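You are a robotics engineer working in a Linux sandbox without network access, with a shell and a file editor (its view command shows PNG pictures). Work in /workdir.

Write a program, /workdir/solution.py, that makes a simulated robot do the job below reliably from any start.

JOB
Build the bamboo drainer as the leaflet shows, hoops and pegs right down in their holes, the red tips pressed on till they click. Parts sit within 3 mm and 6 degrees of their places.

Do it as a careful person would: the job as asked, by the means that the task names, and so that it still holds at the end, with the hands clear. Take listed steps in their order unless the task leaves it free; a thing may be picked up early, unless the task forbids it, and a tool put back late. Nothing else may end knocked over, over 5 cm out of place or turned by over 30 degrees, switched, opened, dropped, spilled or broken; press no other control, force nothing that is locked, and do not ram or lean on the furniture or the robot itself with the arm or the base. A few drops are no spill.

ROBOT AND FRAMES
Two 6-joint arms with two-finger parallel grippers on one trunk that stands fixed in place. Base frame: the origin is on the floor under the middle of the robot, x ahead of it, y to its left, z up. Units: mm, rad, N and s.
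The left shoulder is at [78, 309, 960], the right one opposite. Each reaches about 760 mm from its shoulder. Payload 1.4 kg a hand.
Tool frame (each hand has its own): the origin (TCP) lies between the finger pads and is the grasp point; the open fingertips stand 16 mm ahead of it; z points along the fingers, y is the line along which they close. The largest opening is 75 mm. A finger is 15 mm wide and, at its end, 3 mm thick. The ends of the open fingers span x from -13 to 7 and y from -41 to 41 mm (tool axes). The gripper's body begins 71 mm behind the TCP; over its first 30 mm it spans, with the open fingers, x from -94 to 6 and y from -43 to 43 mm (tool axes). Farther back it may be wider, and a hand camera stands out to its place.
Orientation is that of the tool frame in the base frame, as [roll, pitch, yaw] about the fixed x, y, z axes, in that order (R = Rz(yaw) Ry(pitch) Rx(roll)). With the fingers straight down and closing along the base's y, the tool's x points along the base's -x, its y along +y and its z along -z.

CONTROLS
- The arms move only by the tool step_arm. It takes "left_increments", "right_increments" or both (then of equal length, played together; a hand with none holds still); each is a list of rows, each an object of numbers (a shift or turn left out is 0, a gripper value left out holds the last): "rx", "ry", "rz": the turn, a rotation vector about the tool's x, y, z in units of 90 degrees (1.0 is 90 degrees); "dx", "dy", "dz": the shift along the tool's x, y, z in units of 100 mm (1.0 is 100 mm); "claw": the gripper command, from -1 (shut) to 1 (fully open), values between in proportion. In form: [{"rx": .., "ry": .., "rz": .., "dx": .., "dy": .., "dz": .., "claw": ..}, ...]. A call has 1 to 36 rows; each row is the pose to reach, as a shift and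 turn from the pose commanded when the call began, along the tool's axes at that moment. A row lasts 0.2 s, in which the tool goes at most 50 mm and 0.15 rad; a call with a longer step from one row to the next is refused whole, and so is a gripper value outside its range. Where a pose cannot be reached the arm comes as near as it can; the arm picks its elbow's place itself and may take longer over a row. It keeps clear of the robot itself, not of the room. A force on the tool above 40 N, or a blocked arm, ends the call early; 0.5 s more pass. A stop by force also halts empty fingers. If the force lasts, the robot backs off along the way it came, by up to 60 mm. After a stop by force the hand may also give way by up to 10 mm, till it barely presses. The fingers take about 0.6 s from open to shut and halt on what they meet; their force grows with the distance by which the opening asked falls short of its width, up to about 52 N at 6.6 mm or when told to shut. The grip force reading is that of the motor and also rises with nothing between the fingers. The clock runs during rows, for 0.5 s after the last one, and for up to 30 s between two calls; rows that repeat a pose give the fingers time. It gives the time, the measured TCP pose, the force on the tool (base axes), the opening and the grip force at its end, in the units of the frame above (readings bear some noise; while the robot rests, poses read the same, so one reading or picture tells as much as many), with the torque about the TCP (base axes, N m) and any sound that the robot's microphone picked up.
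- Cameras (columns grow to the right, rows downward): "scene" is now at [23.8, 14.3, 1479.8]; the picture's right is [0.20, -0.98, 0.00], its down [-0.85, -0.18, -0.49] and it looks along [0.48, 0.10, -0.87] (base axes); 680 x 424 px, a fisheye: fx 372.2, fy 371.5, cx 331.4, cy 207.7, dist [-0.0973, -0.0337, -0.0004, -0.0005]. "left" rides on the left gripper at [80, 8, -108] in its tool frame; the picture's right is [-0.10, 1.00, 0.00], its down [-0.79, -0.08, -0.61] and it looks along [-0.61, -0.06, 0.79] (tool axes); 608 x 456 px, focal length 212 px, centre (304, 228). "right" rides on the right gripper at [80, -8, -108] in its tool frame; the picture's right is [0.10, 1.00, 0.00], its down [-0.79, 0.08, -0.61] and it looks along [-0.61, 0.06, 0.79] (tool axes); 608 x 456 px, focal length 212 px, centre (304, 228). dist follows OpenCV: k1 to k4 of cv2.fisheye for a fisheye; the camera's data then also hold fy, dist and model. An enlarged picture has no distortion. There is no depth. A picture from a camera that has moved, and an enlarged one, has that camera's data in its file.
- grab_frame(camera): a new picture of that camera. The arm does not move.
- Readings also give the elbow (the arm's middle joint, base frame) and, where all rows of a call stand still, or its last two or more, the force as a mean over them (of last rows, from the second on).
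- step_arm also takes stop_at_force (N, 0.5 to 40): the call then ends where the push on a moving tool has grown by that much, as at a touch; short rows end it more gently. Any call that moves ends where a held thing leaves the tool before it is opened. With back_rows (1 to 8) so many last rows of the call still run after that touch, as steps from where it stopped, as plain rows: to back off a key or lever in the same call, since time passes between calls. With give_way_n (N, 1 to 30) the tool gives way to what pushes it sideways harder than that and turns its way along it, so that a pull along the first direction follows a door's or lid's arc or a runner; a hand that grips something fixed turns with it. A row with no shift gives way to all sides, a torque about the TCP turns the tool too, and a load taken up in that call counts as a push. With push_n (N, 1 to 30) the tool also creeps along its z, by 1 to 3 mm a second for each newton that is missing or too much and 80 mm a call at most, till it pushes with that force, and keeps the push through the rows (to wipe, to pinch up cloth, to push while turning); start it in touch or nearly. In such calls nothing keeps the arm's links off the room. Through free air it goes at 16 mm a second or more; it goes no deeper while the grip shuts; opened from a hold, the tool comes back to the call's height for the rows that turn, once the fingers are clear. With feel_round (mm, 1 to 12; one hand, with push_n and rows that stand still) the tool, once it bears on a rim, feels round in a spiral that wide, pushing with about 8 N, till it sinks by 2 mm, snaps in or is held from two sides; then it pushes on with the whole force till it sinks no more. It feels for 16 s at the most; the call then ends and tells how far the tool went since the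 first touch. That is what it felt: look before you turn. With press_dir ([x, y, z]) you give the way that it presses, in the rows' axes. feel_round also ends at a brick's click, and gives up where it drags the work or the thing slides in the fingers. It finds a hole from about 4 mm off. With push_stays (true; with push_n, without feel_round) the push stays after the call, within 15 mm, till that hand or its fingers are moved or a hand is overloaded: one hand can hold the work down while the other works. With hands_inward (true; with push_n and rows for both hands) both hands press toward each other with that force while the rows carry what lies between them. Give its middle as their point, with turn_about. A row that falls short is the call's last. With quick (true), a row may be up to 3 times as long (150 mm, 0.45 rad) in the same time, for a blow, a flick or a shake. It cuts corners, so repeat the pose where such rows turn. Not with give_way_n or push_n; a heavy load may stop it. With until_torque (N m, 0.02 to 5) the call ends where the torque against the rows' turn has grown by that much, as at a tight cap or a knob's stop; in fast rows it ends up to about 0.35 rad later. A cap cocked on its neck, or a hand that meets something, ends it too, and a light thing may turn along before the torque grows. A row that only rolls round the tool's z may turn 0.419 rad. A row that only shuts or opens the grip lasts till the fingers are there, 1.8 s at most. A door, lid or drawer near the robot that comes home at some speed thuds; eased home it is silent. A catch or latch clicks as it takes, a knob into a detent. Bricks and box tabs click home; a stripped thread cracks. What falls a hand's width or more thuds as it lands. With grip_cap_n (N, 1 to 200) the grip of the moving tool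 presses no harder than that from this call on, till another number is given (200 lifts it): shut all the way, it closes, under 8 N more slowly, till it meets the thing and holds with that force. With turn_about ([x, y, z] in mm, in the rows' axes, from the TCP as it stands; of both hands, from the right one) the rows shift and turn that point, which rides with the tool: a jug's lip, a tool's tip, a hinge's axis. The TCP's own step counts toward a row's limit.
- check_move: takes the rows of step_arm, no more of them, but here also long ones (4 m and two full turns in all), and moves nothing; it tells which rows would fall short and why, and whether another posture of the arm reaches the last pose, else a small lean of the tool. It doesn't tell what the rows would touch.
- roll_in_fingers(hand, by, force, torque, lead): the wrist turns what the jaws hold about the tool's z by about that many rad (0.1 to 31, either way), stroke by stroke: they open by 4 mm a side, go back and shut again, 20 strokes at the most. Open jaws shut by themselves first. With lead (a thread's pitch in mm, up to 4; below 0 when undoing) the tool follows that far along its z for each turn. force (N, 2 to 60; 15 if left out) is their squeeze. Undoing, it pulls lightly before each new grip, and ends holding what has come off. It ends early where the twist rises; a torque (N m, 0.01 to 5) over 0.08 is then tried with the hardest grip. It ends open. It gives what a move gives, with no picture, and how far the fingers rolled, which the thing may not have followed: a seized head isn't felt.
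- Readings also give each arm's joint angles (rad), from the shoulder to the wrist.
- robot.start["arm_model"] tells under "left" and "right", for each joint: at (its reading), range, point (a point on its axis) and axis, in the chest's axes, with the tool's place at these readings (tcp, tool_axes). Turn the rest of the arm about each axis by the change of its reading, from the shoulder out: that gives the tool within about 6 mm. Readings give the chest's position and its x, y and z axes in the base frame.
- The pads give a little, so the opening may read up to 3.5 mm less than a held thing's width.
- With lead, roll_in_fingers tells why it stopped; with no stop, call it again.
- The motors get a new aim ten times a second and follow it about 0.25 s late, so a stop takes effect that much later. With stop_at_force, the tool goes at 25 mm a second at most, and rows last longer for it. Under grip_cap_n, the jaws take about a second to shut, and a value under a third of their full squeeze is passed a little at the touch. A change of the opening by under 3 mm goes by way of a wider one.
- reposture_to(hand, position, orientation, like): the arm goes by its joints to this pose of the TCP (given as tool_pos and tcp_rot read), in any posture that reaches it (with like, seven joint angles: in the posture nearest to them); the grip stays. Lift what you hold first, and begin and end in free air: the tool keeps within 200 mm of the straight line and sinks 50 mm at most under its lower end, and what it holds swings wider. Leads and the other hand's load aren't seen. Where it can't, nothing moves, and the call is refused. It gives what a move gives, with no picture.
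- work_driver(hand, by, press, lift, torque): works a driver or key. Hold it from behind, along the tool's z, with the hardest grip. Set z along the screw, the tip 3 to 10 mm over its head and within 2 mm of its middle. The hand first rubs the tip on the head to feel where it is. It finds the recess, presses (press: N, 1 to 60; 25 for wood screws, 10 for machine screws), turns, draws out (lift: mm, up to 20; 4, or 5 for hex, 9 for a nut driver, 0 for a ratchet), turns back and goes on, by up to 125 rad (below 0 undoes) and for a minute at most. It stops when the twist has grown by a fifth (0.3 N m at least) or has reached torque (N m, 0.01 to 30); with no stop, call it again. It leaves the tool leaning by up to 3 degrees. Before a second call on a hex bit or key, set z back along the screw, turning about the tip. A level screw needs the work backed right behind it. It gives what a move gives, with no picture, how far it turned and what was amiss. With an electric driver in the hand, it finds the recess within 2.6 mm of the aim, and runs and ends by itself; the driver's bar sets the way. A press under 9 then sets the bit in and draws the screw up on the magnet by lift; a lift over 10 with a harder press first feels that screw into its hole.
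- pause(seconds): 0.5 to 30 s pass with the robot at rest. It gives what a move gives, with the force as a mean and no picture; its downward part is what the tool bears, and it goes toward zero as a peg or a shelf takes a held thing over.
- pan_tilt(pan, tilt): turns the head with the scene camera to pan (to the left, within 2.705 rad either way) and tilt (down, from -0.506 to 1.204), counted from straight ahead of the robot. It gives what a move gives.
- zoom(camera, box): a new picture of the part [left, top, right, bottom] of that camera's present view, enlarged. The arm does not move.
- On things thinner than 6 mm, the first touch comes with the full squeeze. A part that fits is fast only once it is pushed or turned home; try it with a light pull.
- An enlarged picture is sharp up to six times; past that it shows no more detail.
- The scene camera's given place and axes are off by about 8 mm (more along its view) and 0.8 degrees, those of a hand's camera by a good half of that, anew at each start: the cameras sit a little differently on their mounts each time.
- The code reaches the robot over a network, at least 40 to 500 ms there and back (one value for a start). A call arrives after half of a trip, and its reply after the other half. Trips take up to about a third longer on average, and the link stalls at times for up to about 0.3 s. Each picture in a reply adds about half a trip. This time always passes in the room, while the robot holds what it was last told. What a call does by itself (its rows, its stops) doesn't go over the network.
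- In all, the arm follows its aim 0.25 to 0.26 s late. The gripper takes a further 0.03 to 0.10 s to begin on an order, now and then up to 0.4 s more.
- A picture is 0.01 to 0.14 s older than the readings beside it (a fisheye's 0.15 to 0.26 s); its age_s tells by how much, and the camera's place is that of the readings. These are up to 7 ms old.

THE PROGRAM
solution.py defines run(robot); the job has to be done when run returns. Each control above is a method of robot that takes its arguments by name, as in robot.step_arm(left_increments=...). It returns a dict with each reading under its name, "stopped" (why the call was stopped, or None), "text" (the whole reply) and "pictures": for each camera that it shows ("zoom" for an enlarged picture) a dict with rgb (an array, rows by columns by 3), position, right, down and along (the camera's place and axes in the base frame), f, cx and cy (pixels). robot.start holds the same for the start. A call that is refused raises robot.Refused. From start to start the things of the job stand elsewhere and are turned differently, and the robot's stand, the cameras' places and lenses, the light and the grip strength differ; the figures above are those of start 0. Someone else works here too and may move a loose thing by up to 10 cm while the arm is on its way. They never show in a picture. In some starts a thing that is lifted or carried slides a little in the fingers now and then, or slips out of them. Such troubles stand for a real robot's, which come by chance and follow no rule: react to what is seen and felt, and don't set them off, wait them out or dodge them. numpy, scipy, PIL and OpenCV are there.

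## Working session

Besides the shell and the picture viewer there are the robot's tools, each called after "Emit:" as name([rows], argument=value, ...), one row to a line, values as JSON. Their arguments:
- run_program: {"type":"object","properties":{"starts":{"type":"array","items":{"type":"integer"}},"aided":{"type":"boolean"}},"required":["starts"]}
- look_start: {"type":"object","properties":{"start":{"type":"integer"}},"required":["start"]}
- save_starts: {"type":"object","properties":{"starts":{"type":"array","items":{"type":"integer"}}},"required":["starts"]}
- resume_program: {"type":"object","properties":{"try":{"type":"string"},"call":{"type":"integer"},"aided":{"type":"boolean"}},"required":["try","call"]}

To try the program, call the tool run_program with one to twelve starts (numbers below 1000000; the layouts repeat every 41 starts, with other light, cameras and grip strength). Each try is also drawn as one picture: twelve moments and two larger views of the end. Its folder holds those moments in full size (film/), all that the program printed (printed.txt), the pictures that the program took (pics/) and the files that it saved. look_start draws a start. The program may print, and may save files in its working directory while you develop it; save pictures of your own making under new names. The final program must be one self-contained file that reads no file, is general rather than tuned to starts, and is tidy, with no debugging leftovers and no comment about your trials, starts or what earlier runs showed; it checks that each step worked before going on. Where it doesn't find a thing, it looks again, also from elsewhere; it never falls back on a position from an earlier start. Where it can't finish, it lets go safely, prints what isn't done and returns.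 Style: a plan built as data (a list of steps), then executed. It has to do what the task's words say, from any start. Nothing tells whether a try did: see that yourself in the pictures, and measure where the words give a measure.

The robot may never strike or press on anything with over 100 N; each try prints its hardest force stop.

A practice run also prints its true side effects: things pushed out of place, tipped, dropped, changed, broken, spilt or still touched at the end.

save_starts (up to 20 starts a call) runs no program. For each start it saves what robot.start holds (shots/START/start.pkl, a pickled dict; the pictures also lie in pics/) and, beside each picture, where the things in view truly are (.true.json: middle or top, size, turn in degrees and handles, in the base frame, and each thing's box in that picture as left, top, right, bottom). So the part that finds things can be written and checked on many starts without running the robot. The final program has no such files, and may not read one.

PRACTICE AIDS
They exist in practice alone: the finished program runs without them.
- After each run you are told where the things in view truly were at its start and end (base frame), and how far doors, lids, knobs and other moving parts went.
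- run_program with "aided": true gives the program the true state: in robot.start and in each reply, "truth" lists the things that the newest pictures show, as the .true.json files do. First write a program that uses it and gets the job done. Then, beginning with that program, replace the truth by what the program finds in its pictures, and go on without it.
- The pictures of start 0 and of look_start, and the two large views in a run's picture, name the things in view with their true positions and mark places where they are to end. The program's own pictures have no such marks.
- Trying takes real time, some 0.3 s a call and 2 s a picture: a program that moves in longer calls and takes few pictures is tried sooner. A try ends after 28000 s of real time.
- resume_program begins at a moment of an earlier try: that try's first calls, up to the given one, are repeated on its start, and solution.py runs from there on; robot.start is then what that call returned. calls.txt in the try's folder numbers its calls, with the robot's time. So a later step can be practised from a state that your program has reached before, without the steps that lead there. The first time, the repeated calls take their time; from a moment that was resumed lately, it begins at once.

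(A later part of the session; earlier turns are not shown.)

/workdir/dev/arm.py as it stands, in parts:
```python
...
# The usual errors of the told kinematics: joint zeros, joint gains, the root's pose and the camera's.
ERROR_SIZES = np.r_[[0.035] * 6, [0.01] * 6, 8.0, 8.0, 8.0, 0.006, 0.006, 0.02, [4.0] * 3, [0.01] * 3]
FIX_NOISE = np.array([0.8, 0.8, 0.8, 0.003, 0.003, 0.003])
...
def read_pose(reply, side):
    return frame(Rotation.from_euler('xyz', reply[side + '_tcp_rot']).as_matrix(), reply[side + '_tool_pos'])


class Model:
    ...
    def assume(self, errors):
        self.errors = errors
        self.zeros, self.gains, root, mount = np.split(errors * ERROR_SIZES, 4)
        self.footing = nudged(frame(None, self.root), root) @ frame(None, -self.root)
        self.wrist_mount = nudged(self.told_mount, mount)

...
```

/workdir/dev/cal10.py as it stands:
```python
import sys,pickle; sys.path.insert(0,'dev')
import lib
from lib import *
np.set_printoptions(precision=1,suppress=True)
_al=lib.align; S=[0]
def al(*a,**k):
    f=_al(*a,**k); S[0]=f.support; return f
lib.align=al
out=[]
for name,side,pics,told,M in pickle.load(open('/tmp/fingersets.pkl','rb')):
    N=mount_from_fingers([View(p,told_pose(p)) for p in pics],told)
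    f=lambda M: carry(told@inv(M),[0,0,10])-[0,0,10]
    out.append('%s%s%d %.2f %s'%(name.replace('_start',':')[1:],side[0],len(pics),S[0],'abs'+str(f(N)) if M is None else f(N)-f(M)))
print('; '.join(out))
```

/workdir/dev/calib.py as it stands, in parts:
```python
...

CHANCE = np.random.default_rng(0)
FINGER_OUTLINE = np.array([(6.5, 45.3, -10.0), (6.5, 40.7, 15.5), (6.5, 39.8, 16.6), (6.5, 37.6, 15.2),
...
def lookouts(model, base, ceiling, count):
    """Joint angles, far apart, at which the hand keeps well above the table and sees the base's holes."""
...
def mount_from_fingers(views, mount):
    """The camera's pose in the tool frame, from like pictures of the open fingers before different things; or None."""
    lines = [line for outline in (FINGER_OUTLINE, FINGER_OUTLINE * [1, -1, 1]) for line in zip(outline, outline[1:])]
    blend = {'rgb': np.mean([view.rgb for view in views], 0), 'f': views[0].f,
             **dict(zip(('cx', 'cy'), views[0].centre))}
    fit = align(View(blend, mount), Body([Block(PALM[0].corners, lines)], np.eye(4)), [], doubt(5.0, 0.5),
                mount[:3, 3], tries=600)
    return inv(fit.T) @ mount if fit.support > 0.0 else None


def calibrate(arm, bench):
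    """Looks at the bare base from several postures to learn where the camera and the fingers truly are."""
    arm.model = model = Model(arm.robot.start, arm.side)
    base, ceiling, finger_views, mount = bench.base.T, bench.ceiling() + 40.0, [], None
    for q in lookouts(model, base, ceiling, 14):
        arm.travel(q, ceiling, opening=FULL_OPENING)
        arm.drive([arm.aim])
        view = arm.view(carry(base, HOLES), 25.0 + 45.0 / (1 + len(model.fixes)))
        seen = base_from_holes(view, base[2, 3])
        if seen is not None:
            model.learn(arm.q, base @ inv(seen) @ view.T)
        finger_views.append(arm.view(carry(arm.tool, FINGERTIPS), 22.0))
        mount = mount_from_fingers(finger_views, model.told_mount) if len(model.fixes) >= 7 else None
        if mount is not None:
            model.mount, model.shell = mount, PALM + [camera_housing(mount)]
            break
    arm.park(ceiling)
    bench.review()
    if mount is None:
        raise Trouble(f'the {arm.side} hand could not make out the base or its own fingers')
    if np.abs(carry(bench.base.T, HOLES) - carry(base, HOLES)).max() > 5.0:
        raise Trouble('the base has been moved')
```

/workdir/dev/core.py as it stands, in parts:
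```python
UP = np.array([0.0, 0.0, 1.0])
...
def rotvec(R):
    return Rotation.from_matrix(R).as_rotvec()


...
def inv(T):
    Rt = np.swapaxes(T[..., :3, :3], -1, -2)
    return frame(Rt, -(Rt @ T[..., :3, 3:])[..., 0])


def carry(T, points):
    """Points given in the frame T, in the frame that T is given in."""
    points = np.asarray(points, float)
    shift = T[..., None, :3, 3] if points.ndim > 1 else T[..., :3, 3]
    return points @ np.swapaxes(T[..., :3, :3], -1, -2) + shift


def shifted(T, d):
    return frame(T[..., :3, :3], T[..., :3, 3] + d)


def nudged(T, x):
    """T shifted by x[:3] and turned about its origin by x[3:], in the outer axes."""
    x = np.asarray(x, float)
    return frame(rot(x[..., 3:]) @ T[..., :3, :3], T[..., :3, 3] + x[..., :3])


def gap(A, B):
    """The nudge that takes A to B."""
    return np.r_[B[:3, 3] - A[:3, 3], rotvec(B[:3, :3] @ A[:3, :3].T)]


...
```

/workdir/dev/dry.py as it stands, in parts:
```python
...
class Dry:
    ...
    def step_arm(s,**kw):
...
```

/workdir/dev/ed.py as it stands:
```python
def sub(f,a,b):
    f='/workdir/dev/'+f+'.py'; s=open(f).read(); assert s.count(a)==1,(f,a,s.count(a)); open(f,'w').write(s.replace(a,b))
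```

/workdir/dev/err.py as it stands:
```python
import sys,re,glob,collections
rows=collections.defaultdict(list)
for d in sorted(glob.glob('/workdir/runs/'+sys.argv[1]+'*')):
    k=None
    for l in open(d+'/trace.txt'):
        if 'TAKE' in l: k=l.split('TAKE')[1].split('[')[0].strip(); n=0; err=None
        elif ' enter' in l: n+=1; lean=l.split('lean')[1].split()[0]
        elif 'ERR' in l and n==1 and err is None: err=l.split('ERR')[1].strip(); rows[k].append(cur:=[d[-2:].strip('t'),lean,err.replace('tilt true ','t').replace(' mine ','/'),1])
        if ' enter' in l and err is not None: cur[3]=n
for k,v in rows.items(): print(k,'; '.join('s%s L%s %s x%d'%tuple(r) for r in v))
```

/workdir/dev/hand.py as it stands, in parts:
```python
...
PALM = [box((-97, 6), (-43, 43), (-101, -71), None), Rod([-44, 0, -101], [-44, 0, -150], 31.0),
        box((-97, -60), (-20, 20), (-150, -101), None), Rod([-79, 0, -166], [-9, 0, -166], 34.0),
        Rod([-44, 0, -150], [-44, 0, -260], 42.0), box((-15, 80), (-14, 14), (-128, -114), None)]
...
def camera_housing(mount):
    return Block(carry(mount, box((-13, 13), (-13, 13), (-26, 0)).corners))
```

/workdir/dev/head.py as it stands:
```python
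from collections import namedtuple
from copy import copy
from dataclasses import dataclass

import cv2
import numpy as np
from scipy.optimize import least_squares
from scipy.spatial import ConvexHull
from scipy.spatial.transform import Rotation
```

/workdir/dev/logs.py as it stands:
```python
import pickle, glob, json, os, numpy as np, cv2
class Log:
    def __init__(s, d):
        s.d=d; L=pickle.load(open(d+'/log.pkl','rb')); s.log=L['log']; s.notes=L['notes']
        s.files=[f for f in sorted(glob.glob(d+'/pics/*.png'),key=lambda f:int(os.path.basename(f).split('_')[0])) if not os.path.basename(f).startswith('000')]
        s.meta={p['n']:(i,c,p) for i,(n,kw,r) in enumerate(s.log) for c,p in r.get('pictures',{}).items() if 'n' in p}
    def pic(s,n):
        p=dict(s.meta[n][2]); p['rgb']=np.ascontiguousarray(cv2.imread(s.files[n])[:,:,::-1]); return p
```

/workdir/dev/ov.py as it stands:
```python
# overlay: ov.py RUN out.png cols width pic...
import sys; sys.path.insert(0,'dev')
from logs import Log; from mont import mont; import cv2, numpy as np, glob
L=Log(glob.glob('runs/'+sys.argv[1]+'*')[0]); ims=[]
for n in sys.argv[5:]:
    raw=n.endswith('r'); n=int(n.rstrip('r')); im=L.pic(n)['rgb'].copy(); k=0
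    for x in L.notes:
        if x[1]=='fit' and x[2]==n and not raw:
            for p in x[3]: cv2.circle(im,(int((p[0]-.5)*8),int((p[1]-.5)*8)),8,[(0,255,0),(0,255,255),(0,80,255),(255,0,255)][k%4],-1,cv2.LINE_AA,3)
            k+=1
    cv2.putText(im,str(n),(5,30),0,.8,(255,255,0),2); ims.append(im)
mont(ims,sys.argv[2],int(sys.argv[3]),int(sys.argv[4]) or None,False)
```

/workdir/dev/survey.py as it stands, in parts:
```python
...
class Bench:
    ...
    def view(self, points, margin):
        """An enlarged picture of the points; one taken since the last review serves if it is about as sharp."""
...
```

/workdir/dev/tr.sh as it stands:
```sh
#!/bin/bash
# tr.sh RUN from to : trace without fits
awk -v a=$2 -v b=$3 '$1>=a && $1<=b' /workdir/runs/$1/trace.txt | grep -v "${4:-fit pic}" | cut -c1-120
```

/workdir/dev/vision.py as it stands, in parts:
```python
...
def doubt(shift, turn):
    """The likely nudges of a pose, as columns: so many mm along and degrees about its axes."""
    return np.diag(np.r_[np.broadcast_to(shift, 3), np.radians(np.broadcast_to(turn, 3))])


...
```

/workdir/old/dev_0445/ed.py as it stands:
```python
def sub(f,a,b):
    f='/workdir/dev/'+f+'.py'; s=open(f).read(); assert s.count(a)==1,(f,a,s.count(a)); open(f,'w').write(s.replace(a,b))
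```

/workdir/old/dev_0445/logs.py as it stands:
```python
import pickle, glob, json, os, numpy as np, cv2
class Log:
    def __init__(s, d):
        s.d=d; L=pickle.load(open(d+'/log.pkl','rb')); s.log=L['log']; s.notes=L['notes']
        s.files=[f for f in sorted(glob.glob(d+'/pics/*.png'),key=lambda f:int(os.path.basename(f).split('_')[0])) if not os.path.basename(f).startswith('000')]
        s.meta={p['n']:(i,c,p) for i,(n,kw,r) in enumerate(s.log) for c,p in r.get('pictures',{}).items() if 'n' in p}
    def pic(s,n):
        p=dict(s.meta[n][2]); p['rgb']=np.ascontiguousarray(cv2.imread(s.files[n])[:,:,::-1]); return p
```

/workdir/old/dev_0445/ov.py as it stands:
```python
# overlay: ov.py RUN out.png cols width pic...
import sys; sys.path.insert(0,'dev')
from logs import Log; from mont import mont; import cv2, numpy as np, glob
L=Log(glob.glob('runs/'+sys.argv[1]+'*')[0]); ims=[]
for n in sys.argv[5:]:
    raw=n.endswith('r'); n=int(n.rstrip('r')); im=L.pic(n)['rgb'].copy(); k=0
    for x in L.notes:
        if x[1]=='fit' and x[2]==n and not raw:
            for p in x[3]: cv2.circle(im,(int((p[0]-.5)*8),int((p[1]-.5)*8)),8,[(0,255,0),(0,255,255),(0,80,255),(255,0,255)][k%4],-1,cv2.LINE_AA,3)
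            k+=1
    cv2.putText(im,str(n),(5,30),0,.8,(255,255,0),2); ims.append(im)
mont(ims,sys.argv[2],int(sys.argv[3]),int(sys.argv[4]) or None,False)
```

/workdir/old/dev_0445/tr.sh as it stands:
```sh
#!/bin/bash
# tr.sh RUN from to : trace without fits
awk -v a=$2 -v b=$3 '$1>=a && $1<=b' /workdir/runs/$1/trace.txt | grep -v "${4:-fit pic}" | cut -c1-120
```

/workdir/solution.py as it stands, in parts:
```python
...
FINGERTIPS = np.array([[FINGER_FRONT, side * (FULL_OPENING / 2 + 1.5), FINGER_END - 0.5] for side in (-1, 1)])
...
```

```bash
cd /workdir && python3 - <<'E'
import sys; sys.path.insert(0,'dev')
from ed import sub
sub('calib',"[], doubt(5.0, 0.5),\n                mount[:3, 3], tries=600)","[],\n                np.kron(np.eye(2), mount[:3, :3]) @ doubt((4.0, 4.0, 8.0), 0.5), mount[:3, 3], tries=600)")
sub('calib',"fit.support > 0.0","fit.support > 0.85")
sub('calib',"""        finger_views.append(arm.view(carry(arm.tool, FINGERTIPS), 22.0))
        mount = mount_from_fingers(finger_views, model.told_mount) if len(model.fixes) >= 7 else None
        if mount is not None:
            model.mount, model.shell = mount, PALM + [camera_housing(mount)]
            break
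""","""        if mount is None:
            finger_views.append(arm.view(carry(arm.tool, FINGERTIPS), 22.0))
            mount = mount_from_fingers(finger_views, model.told_mount) if len(finger_views) >= 4 else None
        if mount is not None:
            model.mount, model.shell = mount, PALM + [camera_housing(mount)]
            if len(model.fixes) >= FIXES:
                break
""")
sub('calib',"    if mount is None:\n        raise","    if mount is None or len(model.fixes) < FIXES:\n        raise")
sub('calib',"CHANCE = np","FIXES = 8\nCHANCE = np")
sub('calib',"lookouts(model, base, ceiling, 14)","lookouts(model, base, ceiling, 2 * FIXES)")
sub('arm',"self.wrist_mount = nudged(self.told_mount, mount)","self.wrist_mount = nudged(self.mount, mount)")
sub('arm',"[4.0] * 3, [0.01] * 3]","[3.0] * 3, [0.01] * 3]")
E
python3 dev/cal10.py | tr ';' '\n' | awk '{print $2}' | sort | head -3; python3 dev/err.py 023 | cut -c1-1500; dev/tr.sh 023_start10 566 600 XXX | cut -c1-130
```

```text
0.91
0.91
0.91
tall hoop s1 L20 [-0.3 -0.0 -2.4] t1/1 x2; s1 L18 [0.3 -0.6 -1.3] t1/1 x1; s10 L10 [-0.5 -0.4 -1.3] t1/1 x1; s10 L10 [-0.9 -0.4 -1.0] t1/1 x1; s11 L6 [0.3 -2.9 -1.4] t0/0 x2; s11 L7 [0.2 -3.7 -0.7] t1/0 x1; s12 L59 [0.7 0.0 -1.3] t1/1 x3; s12 L58 [0.5 0.6 -0.8] t0/0 x1; s14 L59 [-1.2 -0.3 -1.4] t1/1 x3; s14 L57 [-0.6 -0.6 -0.6] t1/1 x1; s15 L49 [-0.4 -0.6 -1.1] t0/0 x7; s15 L42 [-0.7 -0.1 -0.2] t0/0 x1; s16 L10 [-0.7 -0.4 -0.4] t1/1 x1; s16 L6 [-0.3 -0.3 -0.9] t0/0 x1; s17 L21 [-0.1 -0.6 -1.3] t1/1 x1; s17 L18 [0.3 -0.9 -0.8] t1/0 x1; s18 L27 [-0.3 0.3 -2.2] t1/1 x1; s18 L24 [0.0 0.1 -1.5] t1/0 x2; s19 L32 [-2.2 0.2 -0.5] t0/0 x3; s19 L30 [-1.4 0.2 -0.4] t0/0 x1; s2 L31 [0.5 1.4 -1.8] t1/1 x1; s2 L23 [-0.2 1.3 -1.0] t1/1 x1
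low hoop s1 L20 [0.1 0.2 -1.1] t0/1 x4; s1 L24 [0.1 0.0 -1.0] t1/1 x1; s10 L11 [-0.6 -0.2 -0.9] t1/1 x1; s10 L17 [-0.4 0.5 -0.1] t1/1 x2; s11 L11 [0.3 -1.6 -0.4] t0/0 x2; s11 L14 [0.1 -2.0 -1.1] t1/1 x1; s12 L45 [-0.2 -0.3 -0.4] t0/0 x4; s12 L41 [0.3 -0.3 -1.2] t0/0 x2; s14 L42 [-0.4 -0.3 -0.3] t0/1 x1; s14 L39 [-0.8 0.3 -0.2] t0/0 x1; s15 L38 [-0.8 -0.1 -0.5] t0/0 x4; s15 L31 [-1.2 0.3 -0.8] t0/0 x2; s16 L11 [-1.1 0.3 -1.1] t0/0 x1; s16 L17 [-0.2 0.2 -0.9] t0/1 x1; s17 L24 [-0.4 -0.8 -0.5] t0/0 x4; s17 L32 [-0.1 -0.7 -0.2] t1/0 x1; s18 L32 [-0.3 0.5 0.1] t1/1 x8; s18 L36 [0.4 0.3 -0.8] t1/1 x1; s19 L21 [-1.0 -0.1 0.0] t0/0 x2; s19 L18 [-0.9 -0.4 -0.6] t0/0 x1; s2 L22 [0.6 0.6 -0.7] t0/0 x1; s2 L19 [0.1 -0.2 -0.4] t0/1 x1
cup s1 L28 [2.0 -1.6 0.0] t0/0 x1; s10 L26 [2.5 -1.4 -0.7] t1/1 x2; s11 L40 [2.5 1.3 -0.4] t0/0 x2; s12 L11 [-0.6 -0.4 -2.5] t1/1 x1; s14 L40 [3.7 -1.1 -0.3] t0/0 x1; s15 L22 [1.4 -2.7 -1.1] t0/1 x1; s16 L28 [1.3 -1.4 -0.8] t1/1 x1; s17 L54 [1.8 -1.3 0.5] t1/0 x1; s18 L53 [0.8 -1.4 0.9] t2/1 x2; s19 L25 [3.0 -2.1 0.0] t0/0 x1; s2 L10 [1.7 -2.0 -2.0] t1/1 x1
divider s1 L40 [-0.5 -0.2 0.3] t0/0 x1; s10 L35 [2.0 0.1 0.1] t0/0 x1; s11 L45 [1.1 2.4 -0.1] t1/1 x1; s12 L28 [-0.8 -0.8 -1.5] t1/1 x1; s14 L36 [1.7 -0.8 0.4] t1/1 x2; s15 L30 [0.4 -1.3 0.2] t0/0 x1; s16 L35 [0.2 0.6 -0.2] t0/0 x1; s17 L60 [1.6 -0.3 0.3] t0/0 x7; s18 L60 [0.6 -0.9 0.6] t1/1 x2; s18 L61 [0.2 -0.8 0.5] t0/0 x1; s19 L24 [2.0 -1.6 0.4] t0/0 x1; s2 L15 [1.6 -1.4 -0.8] t0/0 x1
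long peg s1 L35 [0.5 0.4 -0.2] t0/0 x4; s1 L26 [-0.7 0.3 -0.2] t1/0 x4; s10 L40 [-0.3 0.3 -0.2] t1/0 x4; s10 L31 [0.9 1.3 0.8] t1/0 x2; s11 L40 [-0.5 2.4 -0.2] t0/0 x2; s11 L36 [0.8 1.2 -0.6] t1/0 x1; s12 L21 [0.5 1.0 -1.0] t0/1 x2; s12 L20 [0.8 -0.1 -0.2] t0/0 x1; s14 L31 [2.9 2.8 -0.8] t1/1 x2; s14 L31 [1.9 1.2 -0.2] t1/0 x1; s15 L11 [-0.7 -0.2 -0.8] t1/1 x1; s15 L25 [-0.7 0.6 0.1] t1/0 x1; s16 L26 [0.4 0.8 0.0] t0/0 x1; s16 L16 [0.7 1.1 -1.5] t1/0 x1; s17 L20 [1.4 0.3 -0.6] t1/0 x2; s17 L18 [1.9 0.4 -0.6] t0/0 x1; s18 L25 [-0.4 0.5 -1.1] t1/1 x1; s18 L5 [-1.2 0.6 -3.2] t0/0 x1; s19 L9 [0.8 -0.4 -1.1] t1/1 x2; s19 L21 [0.8 1.5 0.7] t1/0 x1; s2 L1 [0.7 -0.5 0.2] t1/1 x2; s2 L11 [1.8 0.3 -0.9] t1/0 x1
short peg s1 L35 [0.2 -0.3 0.5] t0/0 x1; s1 L21 [-0.4 0.3 0.2] t1/0 x1; s10 L11 [-0.2 0.6 -1.2] t0/0 x16; s10 L11 [-0.4 0.1 -1.8] t1/1 x5; s11 L24 [0.7 1.0 0.8] t0/0 x4; s11 L4 [1.4 -0.9 -1.1] t1/0 x1; s11 L10 [0.9 -0.6 0.7] t1/0 x1; s11 L8 [1.3 0.5 5.2] t2/0 x2; s12 L35 [-0.5 0.1 0.6] t0/1 x13; s12 L31 [0.2 0.8 0.1] t0/0 x8; s14 L45 [1.1 -0.1 0.5] t0/0 x6; s14 L41 [1.8 1.3 -0.1] t2/0 x1; s15 L5 [0.1 -0.7 -0.3] t0/1 x3; s15 L0 [-0.9 0.0 0.2] t0/0 x3; s16 L6 [0.2 0.4 0.8] t1/1 x2; s16 L6 [-0.6 0.9 -0.5] t1/1 x1; s17 L5 [0.9 0.1 -0.7] t1/1 x1; s18 L6 [-0.8 -1.3 -2.1] t1/1 x2; s18 L1 [0.2 -0.5 -0.6] t1/0 x1; s19 L35 [0.7 -0.4 0.8] t1/1 x1; s19 L26 [-0.1 -0.2 -0.3] t1/0 x1; s2 L5 [-1.1 0.5 -2.4] t0/1 x2; s2 L11 [1.7 0.1 -1.3] t1/1 x1
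red tip s1 L34 [-1.6 0.5 -0.9] t1/0 x2; s1 L34 [0.1 1.0 -1.4] t1/0 x1; s1 L25 [0.2 0.5 -1.8] t1/1 x2; s1 L25 [-0.1 0.1 -1.3] t1/0 x1; s11 L43 [-0.5 2.6 -0.9] t2/0 x2; s11 L34 [-1.8 0.2 0.7] t0/1 x2; s11 L31 [1.7 1.0 -1.1] t1/0 x1; s11 L10 [0.1 0.3 1.1] t0/1 x1; s12 L35 [-0.5 0.5 -0.5] t2/1 x1; s12 L30 [0.1 0.2 -1.0] t1/0 x1; s12 L10 [-1.4 0.2 -2.6] t1/1 x1; s12 L15 [0.5 -0.4 -2.0] t0/1 x1; s14 L45 [2.3 0.6 -1.4] t1/2 x1; s14 L38 [0.3 -0.2 -0.7] t1/1 x3; s14 L29 [1.2 1.2 -1.5] t0/0 x1; s14 L25 [0.8 1.7 -2.1] t1/0 x1; s15 L10 [-0.1 -0.1 -0.8] t0/0 x2; s15 L5 [0.6 -0.4 -0.3] t0/0 x1; s15 L9 [0.0 -0.9 -1.8] t0/0 x1; s15 L10 [-0.5 0.4 -1.5] t0/0 x2; s16 L25 [0.1 1.8 -1.6] t0/1 x1; s16 L10 [-0.2 1.9 -2.1] t1/1 x1; s16 L0 [-0.5 0.2 -0.7] t0/0 x1; s16 L0 [-0.4 0.3 -0.4] t0/0 x2; s18 L24 [0.1 -0.0 -2.2] t0/0 x1; s19 L34 [0.4 -1.3 -0.1] t1/0 x1; s19 L30 [-0.0 -0.2 -1.1] t0/0 x1; s19 L25 [1.3 0.9 -0.7] t1/0 x1; s19 L10 [0.7 0.7 -2.4] t1/1 x1; s2 L5 [-0.1 -0.4 -0.6] t0/0 x3; s2 L5 [-0.6 0.1 -1.3] t1/0 x2; s2 L5 [-0.0 0.4 -2.0] t1/1 x2; s2 L5 [-0.0 -0.1 -2.0] t1/0 x2; s2 L5 [-0.5 -0.2 -1.2] t1/0 x2
566   settle False [1.2 0.1 -0.7][0.4 0.3 0.1]
567   opening 13.0 grip 52.0
570    fit pic 168 solids 5 sup 0.70 n 67 moved [0.1 -1.9 0.3][-1.1 0.4 -0.1]
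570    fit pic 168 solids 5 sup 0.70 n 66 moved [0.1 -2.0 0.1][-1.0 0.4 -0.1]
570 FIT (4.65, -47.85, -16.0)
573    fit pic 169 solids 5 sup 0.79 n 42 moved [0.2 0.0 0.0][-0.1 -0.2 -0.1]
573    fit pic 169 solids 5 sup 0.81 n 43 moved [-0.0 0.1 -0.2][-0.3 -0.8 -0.1]
573    fit pic 169 solids 81 sup 0.82 n 671 moved [1.6 1.3 -0.1][-0.0 -0.3 -0.2]
573   look  ERR [0.1 0.5 -0.6] tilt true 7 mine 7
575    fit pic 170 solids 5 sup 0.86 n 42 moved [-0.0 -0.0 -0.6][-0.1 -0.1 -0.0]
575    fit pic 170 solids 5 sup 0.85 n 42 moved [0.2 -0.1 0.1][-0.1 -0.0 0.0]
575    fit pic 170 solids 81 sup 0.88 n 417 moved [-0.9 -0.9 -1.0][-0.2 0.0 -0.1]
575   look  ERR [0.1 0.5 -0.4] tilt true 1 mine 1
577    fit pic 171 solids 5 sup 0.89 n 42 moved [-0.1 0.0 -0.3][-0.0 -0.1 0.0]
577    fit pic 171 solids 5 sup 0.90 n 44 moved [-0.7 0.2 -1.4][-0.1 -0.4 -0.0]
577    fit pic 171 solids 81 sup 0.88 n 348 moved [1.1 -1.6 -0.3][-0.0 -0.0 -0.2]
577   look  ERR [-0.4 0.4 -0.9] tilt true 1 mine 1
577  enter lean 11 [-0.4 3.2 34.6][-0.1 -0.3 0.3]
581   settle True [0.3 -0.5 -1.5][0.1 0.3 -0.1]
582    fit pic 172 solids 5 sup 0.81 n 56 moved [-0.2 0.1 -0.3][-0.0 -0.1 0.0]
582    fit pic 172 solids 5 sup 0.83 n 54 moved [-1.0 0.3 -1.8][-0.1 -0.4 -0.0]
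582    fit pic 172 solids 3 sup 0.94 n 24 moved [0.0 0.1 -0.0][-0.1 0.0 -0.2]
582   look [2.6 -0.4 21.3][0.1 0.0 0.0] ERR [-0.2 0.6 -1.2] tilt true 0 mine 0
585   settle True [-0.6 -0.4 -0.3][0.3 0.4 0.0]
586    fit pic 173 solids 5 sup 0.81 n 55 moved [-0.1 0.1 -0.2][0.0 -0.1 -0.0]
586    fit pic 173 solids 5 sup 0.81 n 53 moved [-0.7 0.2 -1.2][-0.1 -0.3 -0.0]
586    fit pic 173 solids 3 sup 0.96 n 28 moved [-0.0 0.5 0.5][0.0 0.0 0.1]
586   look [1.6 -0.5 22.2][0.3 0.2 -0.2] ERR [-0.0 0.4 -1.3] tilt true 0 mine 0
588   settle True [-0.4 0.8 1.5][0.5 0.1 0.5]
589   wriggle [-0.5 1.8 14.0][0.5 -0.0 0.1] F [1 -1 1]
590   bear 0.0 [0.5 2.0 16.0][0.5 -0.0 0.1] F [-4 -3 0]
591   go [-1.3 -1.3 21.2][-0.0 0.3 0.1] F [1 1 -2]
591  enter lean 11 [-1.3 -1.3 21.2][-0.0 0.3 0.1]
592   settle True [-0.0 -0.3 1.6][0.2 0.1 0.1]
593    fit pic 174 solids 5 sup 0.84 n 54 moved [-0.0 0.0 -0.1][-0.1 0.0 0.0]
593    fit pic 174 solids 5 sup 0.84 n 53 moved [-0.3 0.1 -0.6][-0.1 -0.1 0.0]
593    fit pic 174 solids 3 sup 0.96 n 27 moved [-0.3 0.1 0.5][-0.0 0.0 0.1]
593   look [2.6 -0.5 24.3][0.1 -0.0 -0.1] ERR [-0.3 0.5 -1.2] tilt true 0 mine 0
594   settle True [-0.4 -0.7 1.1][-0.0 0.2 -0.0]
595    fit pic 175 solids 5 sup 0.82 n 53 moved [-0.1 0.0 -0.1][-0.0 -0.0 -0.0]
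595    fit pic 175 solids 5 sup 0.84 n 53 moved [-0.6 0.1 -1.0][-0.1 -0.2 0.0]
595    fit pic 175 solids 3 sup 0.96 n 27 moved [-0.3 0.4 -0.2][-0.0 0.0 0.1]
595   look [2.2 -1.0 24.4][-0.0 0.0 -0.1] ERR [-0.6 0.2 -2.1] tilt true 0 mine 0
597   settle True [-0.8 0.4 1.3][0.4 0.3 -0.0]
598    fit pic 176 solids 5 sup 0.82 n 53 moved [-0.0 -0.0 -0.1][-0.0 -0.0 -0.0]
598    fit pic 176 solids 5 sup 0.82 n 53 moved [-0.2 0.0 -0.4][-0.1 -0.1 0.0]
598    fit pic 176 solids 3 sup 0.97 n 26 moved [-0.2 0.0 -0.1][-0.0 0.0 0.0]
598   look [1.6 0.7 24.4][0.3 0.2 -0.1] ERR [-1.1 0.5 -2.1] tilt true 0 mine 0
```

```bash
cd /workdir && dev/tr.sh 023_start10 577 715 | grep -E "wriggle|bear" | cut -c1-80 | head -20;  dev/tr.sh 023_start12 532 726 | grep -E "wriggle" | cut -c1-80; dev/tr.sh 023_start12 545 570 XXX | grep -o "pic [0-9]*" | uniq | tr '\n' ' '; python3 dev/ov.py 023_start10 /tmp/a.png 3 500 173 173r 176r
```

```text
589   wriggle [-0.5 1.8 14.0][0.5 -0.0 0.1] F [1 -1 1]
590   bear 0.0 [0.5 2.0 16.0][0.5 -0.0 0.1] F [-4 -3 0]
603   wriggle [1.2 2.8 14.1][0.5 -0.3 0.0] F [-3 -3 0]
604   bear 0.0 [2.5 2.2 16.0][0.5 -0.3 -0.1] F [-4 -5 -1]
619   wriggle [1.1 4.4 13.6][0.8 -0.1 -0.1] F [-1 -2 1]
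620   bear 0.0 [0.5 3.3 14.4][0.6 -0.1 -0.2] F [-4 -6 -1]
635   wriggle [1.5 -2.4 13.3][-0.4 -0.3 -0.2] F [1 1 4]
636   bear 0.0 [1.1 -1.7 13.1][-0.1 -0.4 0.1] F [2 3 6]
637   bear 3.0 [0.7 -1.9 12.1][-0.1 -0.2 -0.0] F [-2 -2 6]
638   bear 3.0 [0.4 -1.7 11.9][-0.2 -0.1 -0.0] F [-4 -5 6]
639   bear 0.0 [1.1 -1.3 13.8][-0.2 -0.5 0.1] F [1 1 1]
640   bear 0.0 [1.5 -1.7 13.4][-0.1 -0.3 -0.0] F [1 3 5]
641   bear 3.0 [0.2 -1.0 12.4][-0.1 -0.2 0.1] F [-0 -0 6]
642   bear 3.0 [0.3 -1.4 12.3][-0.2 -0.0 0.1] F [-3 -4 4]
643   bear 0.0 [1.9 -1.9 13.8][-0.2 -0.5 -0.0] F [0 1 2]
655   wriggle [0.2 -0.5 12.9][-0.2 -0.3 0.1] F [-6 -7 0]
656   bear 0.0 [2.8 1.2 12.8][0.3 -0.7 0.1] F [-0 -0 2]
657   bear 3.0 [1.6 1.9 12.5][0.3 -0.4 -0.0] F [-1 -0 5]
658   bear 0.0 [1.8 1.5 13.8][0.0 -0.5 0.1] F [-0 -1 0]
659   bear 0.0 [2.2 0.7 13.3][0.0 -0.5 0.0] F [-2 -2 1]
560   wriggle [2.5 -0.4 16.4][0.2 -0.3 -0.0] F [1 2 5]
569   wriggle [-0.6 0.1 14.7][0.2 -0.1 0.0] F [-0 -0 2]
579   wriggle [1.3 3.8 15.9][0.3 -0.5 0.0] F [-1 -0 0]
590   wriggle [-0.8 0.0 15.8][0.7 0.1 0.3] F [3 1 5]
602   wriggle [-1.6 2.7 15.6][0.3 -0.2 0.2] F [-1 -1 2]
613   wriggle [0.1 -2.4 14.0][-0.2 0.3 -0.5] F [-7 -4 2]
624   wriggle [4.0 6.3 16.5][0.8 -0.7 0.1] F [0 -0 3]
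633   wriggle [1.8 -1.1 16.6][0.3 -0.8 0.1] F [0 -0 0]
658   wriggle [2.0 1.0 15.9][0.7 -0.4 0.2] F [2 2 3]
671   wriggle [1.4 3.6 16.1][0.4 -0.5 -0.0] F [-2 -2 1]
684   wriggle [2.4 3.4 15.7][0.4 -0.6 0.0] F [-4 -2 0]
696   wriggle [-1.3 -0.5 14.1][0.3 0.0 0.3] F [5 2 3]
707   wriggle [-2.5 0.8 12.1][-0.1 0.1 0.0] F [1 -1 2]
pic 156 pic 157 pic 158 pic 159 pic 160 pic 161 
```

View /tmp/a.png

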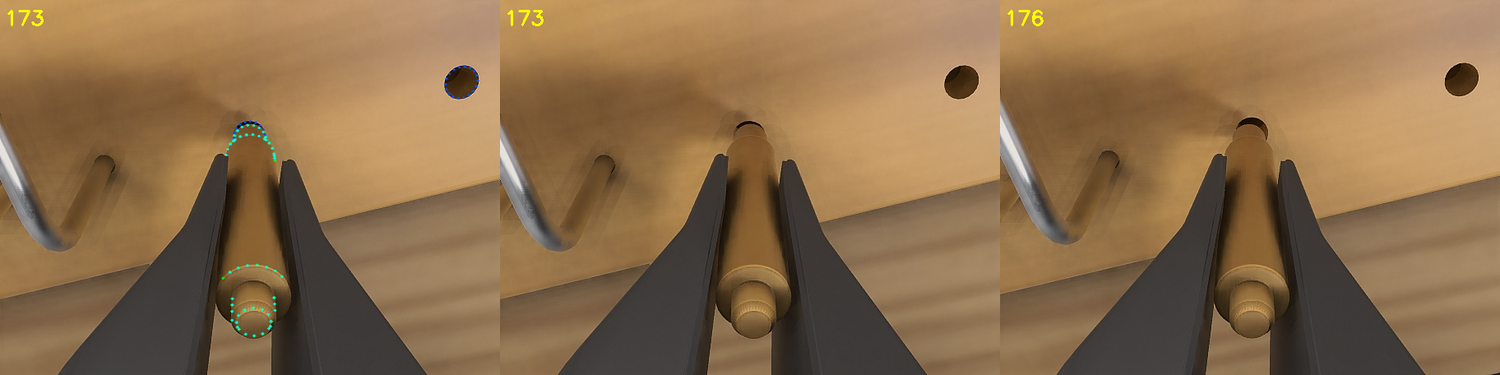

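```bash
cd /workdir && sed -n 585,590p runs/023_start10/calls.txt | cut -c1-150; cat > dev/exp_feel.py <<'E'

def run(robot):
    side = SIDE
    r = robot.pause(seconds=0.5)
    home = read_pose(r, side)
    def truth(r):
        me = np.array(r[side + '_tool_pos'])
        c = [t for t in r.get('truth', []) if KEY in t['name']]
        t = min(c, key=lambda t: np.linalg.norm(t['centre'] - me)) if c else None
        b = [t['centre'] for t in r.get('truth', []) if 'base' in t['name']]
        return t and (t['centre'], t['tilt'], b)
    def move(r, T, n=4, **k):
        D = inv(read_pose(r, side)) @ T; s = np.r_[D[:3, 3] / 100, rotvec(D[:3, :3]) / (np.pi / 2)]
        rows = [dict(zip(('dx', 'dy', 'dz', 'rx', 'ry', 'rz'), (s * (i + 1) / n).tolist())) for i in range(n)]
        return robot.step_arm(**{side + '_increments': rows + rows[-1:]}, **k)
    print('start', truth(r))
    for k, off in enumerate(OFFS):
        T = shifted(home, [*off, 0])
        r = move(r, shifted(read_pose(r, side), (T[2, 3] + 4 - r[side + '_tool_pos'][2]) * UP), 8) if k else r
        for _ in range(4): r = move(r, T, 2)
        t0, before = r['time'], gap(home, read_pose(r, side))
        down = read_pose(r, side)[:3, :3].T @ -UP
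        r = robot.step_arm(**{side + '_increments': [{}] * 3}, push_n=PUSH, feel_round=FEEL, press_dir=down.tolist())
        g = gap(home, read_pose(r, side))
        print(np.round(before[:3], 1), '->', np.round(g[:3], 1), np.round(np.degrees(g[3:]), 1), 't %.0f' % (r['time'] - t0), r[side + '_force'], truth(r), r.get('heard'),
              [l for l in r['text'].split('\n') if l and not l.startswith(('left', 'right', 'time', 'chest', 'head', 'stops so'))])
        r = robot.pause(seconds=0.5)
        print('    then', np.round(gap(home, read_pose(r, side))[:3], 1), r[side + '_force'])
E
(cat dev/head.py dev/core.py; sed -n '/^def read_pose/,/^$/p' dev/arm.py; echo "SIDE,KEY,PUSH,FEEL='right','short',6,4; OFFS=[(0,0),(2,0),(-2,0),(0,2),(0,-2),(3,3),(-3,3),(-3,-3)]"; cat dev/exp_feel.py) > solution.py; python3 -c "import runpy; runpy.run_path('solution.py')"
```

```text
585 911.7 s zoom
586 913.1 s step_arm
587 914.2 s step_arm
588 917.3 s step_arm
589 918.4 s step_arm
590 920.0 s step_arm
```

Emit:
resume_program(try="023_start10", call=587, aided=true)

```text
start 10: the program ran to its end; ended at 1132 s after 56 calls; force stops 0; side effects: drainer peg3 is still touched; picture: runs/024_start10/film.png
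truly, at the start (base frame, mm): drainer base middle [483.0, 67.0, 758.0], turned -91.0 degrees; tall plate hoop middle [458.0, 393.0, 801.0], turned -81.0 degrees; tall plate hoop middle [471.0, 306.0, 801.0], turned -81.0 degrees; low plate hoop middle [451.0, 437.0, 783.0], turned -81.0 degrees; low plate hoop middle [465.0, 350.0, 783.0], turned -81.0 degrees; cutlery cup middle [557.0, 435.0, 805.0], turned -162.0 degrees; long cup peg middle [569.0, -182.0, 810.0], turned -82.0 degrees; long cup peg middle [579.0, -251.0, 810.0], turned -82.0 degrees; short cup peg middle [505.0, -192.0, 790.0], turned -82.0 degrees; short cup peg middle [515.0, -261.0, 790.0], turned -82.0 degrees; peg tip middle [440.0, -201.0, 770.0], turned 98.0 degrees; peg tip middle [446.0, -301.0, 770.0], turned -30.0 degrees; peg tip middle [402.0, -207.0, 770.0], turned 63.0 degrees; peg tip middle [410.0, -309.0, 770.0], turned 104.0 degrees; hoop packing middle [521.0, 381.0, 750.0], turned -81.0 degrees; peg packing middle [490.0, -229.0, 750.0], turned -82.0 degrees
truly, at the end (base frame, mm): drainer base middle [483.0, 67.0, 758.0], turned -91.0 degrees; tall plate hoop middle [486.0, 175.0, 805.0], turned -91.0 degrees; tall plate hoop middle [487.0, 203.0, 805.0], turned -91.0 degrees; low plate hoop middle [485.0, 141.0, 787.0], turned -91.0 degrees; low plate hoop middle [485.0, 109.0, 787.0], turned -91.0 degrees; cutlery cup middle [557.0, 435.0, 805.0], turned -162.0 degrees; cup divider middle [484.0, -59.0, 820.0], turned 89.0 degrees; long cup peg middle [534.0, -6.0, 814.0], turned -32.0 degrees; long cup peg middle [536.0, 61.0, 814.0], turned -51.0 degrees; short cup peg middle [502.0, -192.0, 790.0], turned -82.0 degrees; short cup peg middle [432.0, 59.0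, 808.0], turned 173.0 degrees; peg tip middle [437.0, -202.0, 770.0], turned 98.0 degrees; peg tip middle [443.0, -301.0, 770.0], turned -31.0 degrees; peg tip middle [399.0, -207.0, 770.0], turned 63.0 degrees; peg packing middle [487.0, -229.0, 750.0], turned -82.0 degrees; hoop packing middle [521.0, 381.0, 750.0], turned -81.0 degrees
start ([438.0, 65.0, 818.0], 0, [[483.0, 67.0, 758.0]])
[ 0.1 -0.2  0.1] -> [-0.9  0.4 -9.5] [ 2.3 -4.6 -0.4] t 18 [-3.7, -4.8, 6.6] ([440.0, 64.0, 811.0], 5, [[483.0, 67.0, 758.0]]) None ['the right tool went since the first touch: [0.7, -0.8, 0.1]']
    then [-0.7  0.4 -9.3] [-3.7, -3.8, 7.3]
[-1.5 -2.7 -6.2] -> [ 1.  -0.8 -9. ] [ 2.6 -3.7 -0.5] t 18 [-1.8, -0.7, 7.1] ([440.0, 64.0, 812.0], 5, [[483.0, 67.0, 758.0]]) None ['the right tool went since the first touch: [0.5, -0.5, 0.2]']
    then [ 1.  -0.9 -9.1] [-1.1, -0.5, 6.3]
[-2.4  0.4 -5.2] -> [ -1.6  -1.8 -25.1] [ 0.3 -0.7 -0.3] t 20 [-3.3, 0.7, 8.1] ([436.0, 63.0, 795.0], 2, [[483.0, 67.0, 758.0]]) None ['the right tool went since the first touch: [0.2, -0.3, 0.0]']
    then [ -1.6  -1.9 -25.3] [-4.6, -1.1, 8.0]
[0.9 2.5 0.9] -> [ 1.8  2.9 -9.2] [ 1.5 -4.4 -0.7] t 18 [-3.3, -4.0, 7.0] ([442.0, 66.0, 812.0], 3, [[483.0, 67.0, 758.0]]) None ['the right tool went since the first touch: [0.5, -0.7, 0.1]']
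    then [ 1.9  3.  -9.1] [-2.6, -4.3, 5.1]
[-2.3 -3.4 -4.2] -> [-2.3  2.1 -9.2] [-0.1 -4.5 -1.3] t 18 [1.4, -0.5, 8.7] ([439.0, 64.0, 811.0], 4, [[483.0, 67.0, 758.0]]) None ['the right tool went since the first touch: [0.4, -0.1, 0.0]']
    then [-2.4  2.1 -9.3] [0.3, -0.8, 7.8]
[ 3.7  2.3 -3.2] -> [ 1.9  2.7 -9.7] [ 1.2 -6.1 -1.1] t 18 [-1.1, -0.8, 6.6] ([442.0, 67.0, 811.0], 7, [[483.0, 67.0, 758.0]]) None ['the right tool went since the first touch: [0.3, -0.3, 0.3]']
    then [ 2.4  2.4 -9.7] [0.0, 0.3, 7.8]
[-3.9  0.1 -1.8] -> [ -2.2   2.3 -10.3] [ 1.3 -5.6 -1.3] t 19 [-4.0, -5.5, 7.2] ([438.0, 66.0, 811.0], 10, [[483.0, 67.0, 758.0]]) None ['the right tool went since the first touch: [0.3, -0.6, 0.2]']
    then [ -1.6   2.3 -10. ] [-2.3, -3.1, 7.5]
[-5.  -6.5 -6.9] -> [ -6.6  -6.9 -13.8] [ 2.2 -6.7 -1.2] t 18 [-0.6, -0.3, 7.0] ([432.0, 59.0, 808.0], 25, [[483.0, 67.0, 758.0]]) None ['the right tool went since the first touch: [-0.1, -0.1, -2.6]']
    then [ -6.6  -6.9 -13.7] [-0.3, 0.0, 6.0]
```

```bash
cd /workdir && dev/tr.sh 023_start2 572 594 XXX | cut -c1-110; python3 - <<'E'
import sys; sys.path.insert(0,'dev')
from logs import Log
L=Log('runs/023_start2'); last=None
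for i,(n,kw,r) in enumerate(L.log):
    c=[(t['name'][:5],t['centre'],t['tilt']) for t in r.get('truth',[]) if ('short' in t['name'] and t['centre'][0]>400) or ('tip' in t['name'] and t['centre'][2]>800)]
    if c and c!=last and 576<i<594: print(i,r.get('right_opening'),c); last=c
E
```

```text
574    fit pic 184 solids 3 sup 0.95 n 25 moved [-0.1 0.0 -0.2][0.0 0.0 0.0]
574    fit pic 184 solids 3 sup 0.95 n 25 moved [-0.5 0.2 -1.1][0.1 0.2 0.0]
574    fit pic 184 solids 91 sup 0.77 n 662 moved [0.7 1.4 -0.5][0.4 0.0 -0.0]
574   look  ERR [0.1 -0.5 -0.7] tilt true 0 mine 0
576    fit pic 185 solids 3 sup 0.96 n 31 moved [-0.1 0.0 -0.2][0.0 0.1 0.0]
576    fit pic 185 solids 3 sup 0.96 n 31 moved [-0.5 0.2 -1.1][0.0 0.0 0.0]
576    fit pic 185 solids 91 sup 0.74 n 520 moved [0.3 0.3 0.6][0.1 -0.0 -0.0]
576   look  ERR [0.6 -0.2 -1.3] tilt true 0 mine 0
578    fit pic 186 solids 3 sup 0.96 n 25 moved [-0.1 0.0 -0.1][0.0 0.0 0.0]
578    fit pic 186 solids 3 sup 0.96 n 26 moved [-0.4 0.1 -0.8][0.0 0.1 0.0]
578    fit pic 186 solids 91 sup 0.73 n 542 moved [-0.9 -0.8 -0.8][-0.1 0.0 -0.1]
578   look  ERR [0.2 0.6 -1.2] tilt true 0 mine 0
578  enter lean 5 [1.3 3.3 22.2][-0.2 -0.2 0.3]
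581   settle True [0.2 -0.7 -0.7][-0.4 0.3 -0.6]
582    fit pic 187 solids 3 sup 0.94 n 49 moved [-0.1 0.0 -0.1][-0.1 -0.2 -0.0]
582    fit pic 187 solids 3 sup 0.95 n 49 moved [-0.4 0.1 -0.8][-0.1 -0.4 -0.0]
582    fit pic 187 solids 5 sup 0.79 n 103 moved [1.7 -2.0 0.0][-0.5 0.1 0.0]
582   look [-2.0 -0.4 13.8][0.1 -0.2 -0.5] ERR [-0.1 -0.4 -0.6] tilt true 0 mine 0
586   settle False [-0.5 -0.3 -2.1][-0.5 -0.2 -0.7]
587   wriggle [1.1 0.6 5.7][0.1 -0.9 -0.2] F [2 4 0]
588   bear 0.0 [1.0 0.2 5.8][0.1 -0.9 -0.2] F [0 -0 -1]
589   go [1.0 -0.5 16.9][-0.3 -0.7 -0.2] F [-1 -1 -1]
589  enter lean 6 [1.0 -0.5 16.9][-0.3 -0.7 -0.2]
590   settle True [0.8 -0.1 1.8][-0.1 -0.7 -0.2]
591    fit pic 188 solids 3 sup 0.96 n 51 moved [-0.0 0.0 -0.1][-0.0 -0.0 -0.0]
591    fit pic 188 solids 3 sup 0.96 n 51 moved [-0.2 0.1 -0.5][-0.1 -0.1 0.0]
591    fit pic 188 solids 5 sup 0.40 n 99 moved [0.1 -1.0 0.2][0.1 -0.0 -0.0]
591  retreat Trouble: the hand does not see the short peg where it was
592   go [-0.2 -1.2 82.5][-0.2 -0.7 0.1] F [-4 -4 -2]
593   !! ['heard: thud'] None
577 None [('short', [421.0, 47.0, 794.0], 0), ('peg t', [422.0, 50.0, 867.0], 0)]
578 16.9 [('short', [421.0, 47.0, 794.0], 0), ('peg t', [422.0, 50.0, 864.0], 0)]
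579 16.9 [('short', [421.0, 47.0, 794.0], 0), ('peg t', [418.0, 45.0, 854.0], 1)]
580 16.9 [('short', [421.0, 47.0, 794.0], 0), ('peg t', [419.0, 47.0, 858.0], 0)]
582 16.9 [('short', [421.0, 47.0, 794.0], 0), ('peg t', [422.0, 51.0, 863.0], 1)]
583 16.9 [('short', [421.0, 47.0, 794.0], 0), ('peg t', [419.0, 45.0, 856.0], 1)]
585 16.9 [('short', [421.0, 47.0, 794.0], 0), ('peg t', [420.0, 45.0, 853.0], 1)]
586 16.9 [('short', [421.0, 46.0, 795.0], 1), ('peg t', [421.0, 46.0, 850.0], 1)]
588 16.9 [('short', [421.0, 46.0, 806.0], 2), ('peg t', [421.0, 45.0, 861.0], 1)]
591 16.9 [('short', [420.0, 45.0, 872.0], 2), ('peg t', [420.0, 44.0, 927.0], 1)]
592 16.9 [('short', [482.0, -334.0, 767.0], 90), ('peg t', [336.0, -449.0, 1112.0], 30)]
593 16.9 [('short', [482.0, -334.0, 767.0], 90), ('peg t', [240.0, -486.0, 1129.0], 37)]
```

```bash
cd /workdir && dev/tr.sh 023_start18 810 823 XXX | cut -c1-110; dev/tr.sh 023_start18 465 484 XXX | cut -c1-110;  dev/tr.sh 023_start10 269 299 XXX | cut -c1-110
```

```text
810 TAKE red tip [366 -502 739] lean 20
812    fit pic 219 solids 3 sup 0.27 n 41 moved [0.1 8.7 1.2][-0.3 0.0 0.0]
814    fit pic 220 solids 3 sup 0.49 n 16 moved [2.7 11.8 1.7][-0.2 -0.1 0.0]
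814  retreat Trouble: the hand does not see the red tip where it was
819 TAKE red tip [366 -502 739] lean 20
821    fit pic 223 solids 3 sup 0.34 n 38 moved [0.9 11.3 0.3][-0.5 -0.1 0.0]
823    fit pic 224 solids 3 sup 0.00 n 3 moved [0.0 0.0 0.0][0.0 0.0 0.0]
823  retreat Trouble: the hand does not see the red tip where it was
467   settle True [0.3 -0.0 -0.7][-0.1 -0.0 -0.4]
468   wriggle [-0.5 0.2 76.6][-0.0 0.1 0.2] F [-2 1 0]
469   bear 0.0 [-0.2 0.1 58.8][-0.2 -0.1 0.2] F [5 -3 2]
470   bear 0.0 [-1.4 0.6 43.3][0.1 0.2 0.2] F [-7 5 -2]
471   bear 0.0 [-0.2 -0.2 37.0][-0.0 0.2 0.2] F [-0 -0 2]
472   bear 0.0 [-0.4 -0.2 32.1][0.1 0.4 0.1] F [0 0 1]
473   bear 0.0 [0.7 0.4 25.6][-0.2 -0.0 0.2] F [5 -4 1]
474   bear 0.0 [0.3 -0.6 23.8][-0.2 -0.2 0.2] F [0 -0 1]
475   bear 0.0 [0.4 -0.2 22.2][-0.2 -0.0 0.1] F [-2 1 0]
476   bear 0.0 [0.2 -0.5 21.7][-0.2 -0.0 0.1] F [-2 2 0]
477   bear 3.0 [-4.0 2.5 9.3][0.6 0.7 -0.1] F [-2 1 2]
478   bear 3.0 [-3.4 1.9 -1.0][0.7 0.7 -0.0] F [3 -2 2]
479   bear 3.0 [-2.5 0.8 -2.9][0.5 0.5 -0.1] F [1 -1 5]
480   bear 3.0 [-1.1 0.9 -3.0][0.3 0.2 -0.1] F [-1 2 4]
481   bear 0.0 [1.5 0.1 -1.2][-0.2 -0.3 0.0] F [-4 3 0]
482   settle True [0.2 -0.7 1.4][-0.3 -0.3 -0.2]
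483    fit pic 139 solids 3 sup 0.00 n 5 moved [0.0 0.0 0.0][0.0 0.0 0.0]
483    fit pic 139 solids 3 sup 0.00 n 5 moved [0.0 0.0 0.0][0.0 0.0 0.0]
484    fit pic 140 solids 3 sup 0.00 n 7 moved [0.0 0.0 0.0][0.0 0.0 0.0]
484    fit pic 140 solids 3 sup 0.00 n 7 moved [0.0 0.0 0.0][0.0 0.0 0.0]
484  retreat Trouble: the hand does not see the divider between its fingers
269 TAKE cup [567 430 758] lean 25
271    fit pic 96 solids 2 sup 0.92 n 245 moved [0.4 2.4 1.2][1.0 -0.5 0.0]
273    fit pic 97 solids 2 sup 0.19 n 234 moved [-0.1 -0.5 -0.5][0.0 -0.0 0.0]
273  retreat Trouble: the hand does not see the cup where it was
280 TAKE cup [511 414 758] lean 25
282    fit pic 102 solids 2 sup 0.94 n 213 moved [-0.1 1.9 0.4][0.7 -0.6 0.0]
284    fit pic 103 solids 2 sup 0.92 n 226 moved [-0.7 0.3 0.1][0.0 0.0 -0.0]
285   settle True [1.0 0.0 0.5][0.1 -0.2 0.0]
288   settle True [0.8 0.6 -0.2][0.1 -0.0 0.1]
289   opening 57.3 grip 19.6
292    fit pic 104 solids 2 sup 0.43 n 209 moved [-1.4 -0.5 -2.4][-0.2 -0.5 -0.0]
292    fit pic 104 solids 2 sup 0.49 n 211 moved [-1.9 -0.6 -5.5][-0.2 -0.7 0.1]
292  retreat Trouble: the hand does not see the cup between its fingers
296 FIT (123.5, 2.2, 0.0)
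298    fit pic 108 solids 2 sup 0.49 n 153 moved [-0.8 0.6 -2.1][-0.1 0.2 -0.0]
298    fit pic 108 solids 2 sup 0.51 n 152 moved [-1.2 0.7 -9.0][-0.4 -0.4 -0.0]
299    fit pic 109 solids 2 sup 0.47 n 209 moved [-1.1 1.0 -2.8][-0.4 0.0 -0.0]
299    fit pic 109 solids 2 sup 0.49 n 212 moved [-1.1 0.9 -5.1][-0.4 -0.0 0.0]
299  retreat Trouble: the hand does not see the cup between its fingers
```

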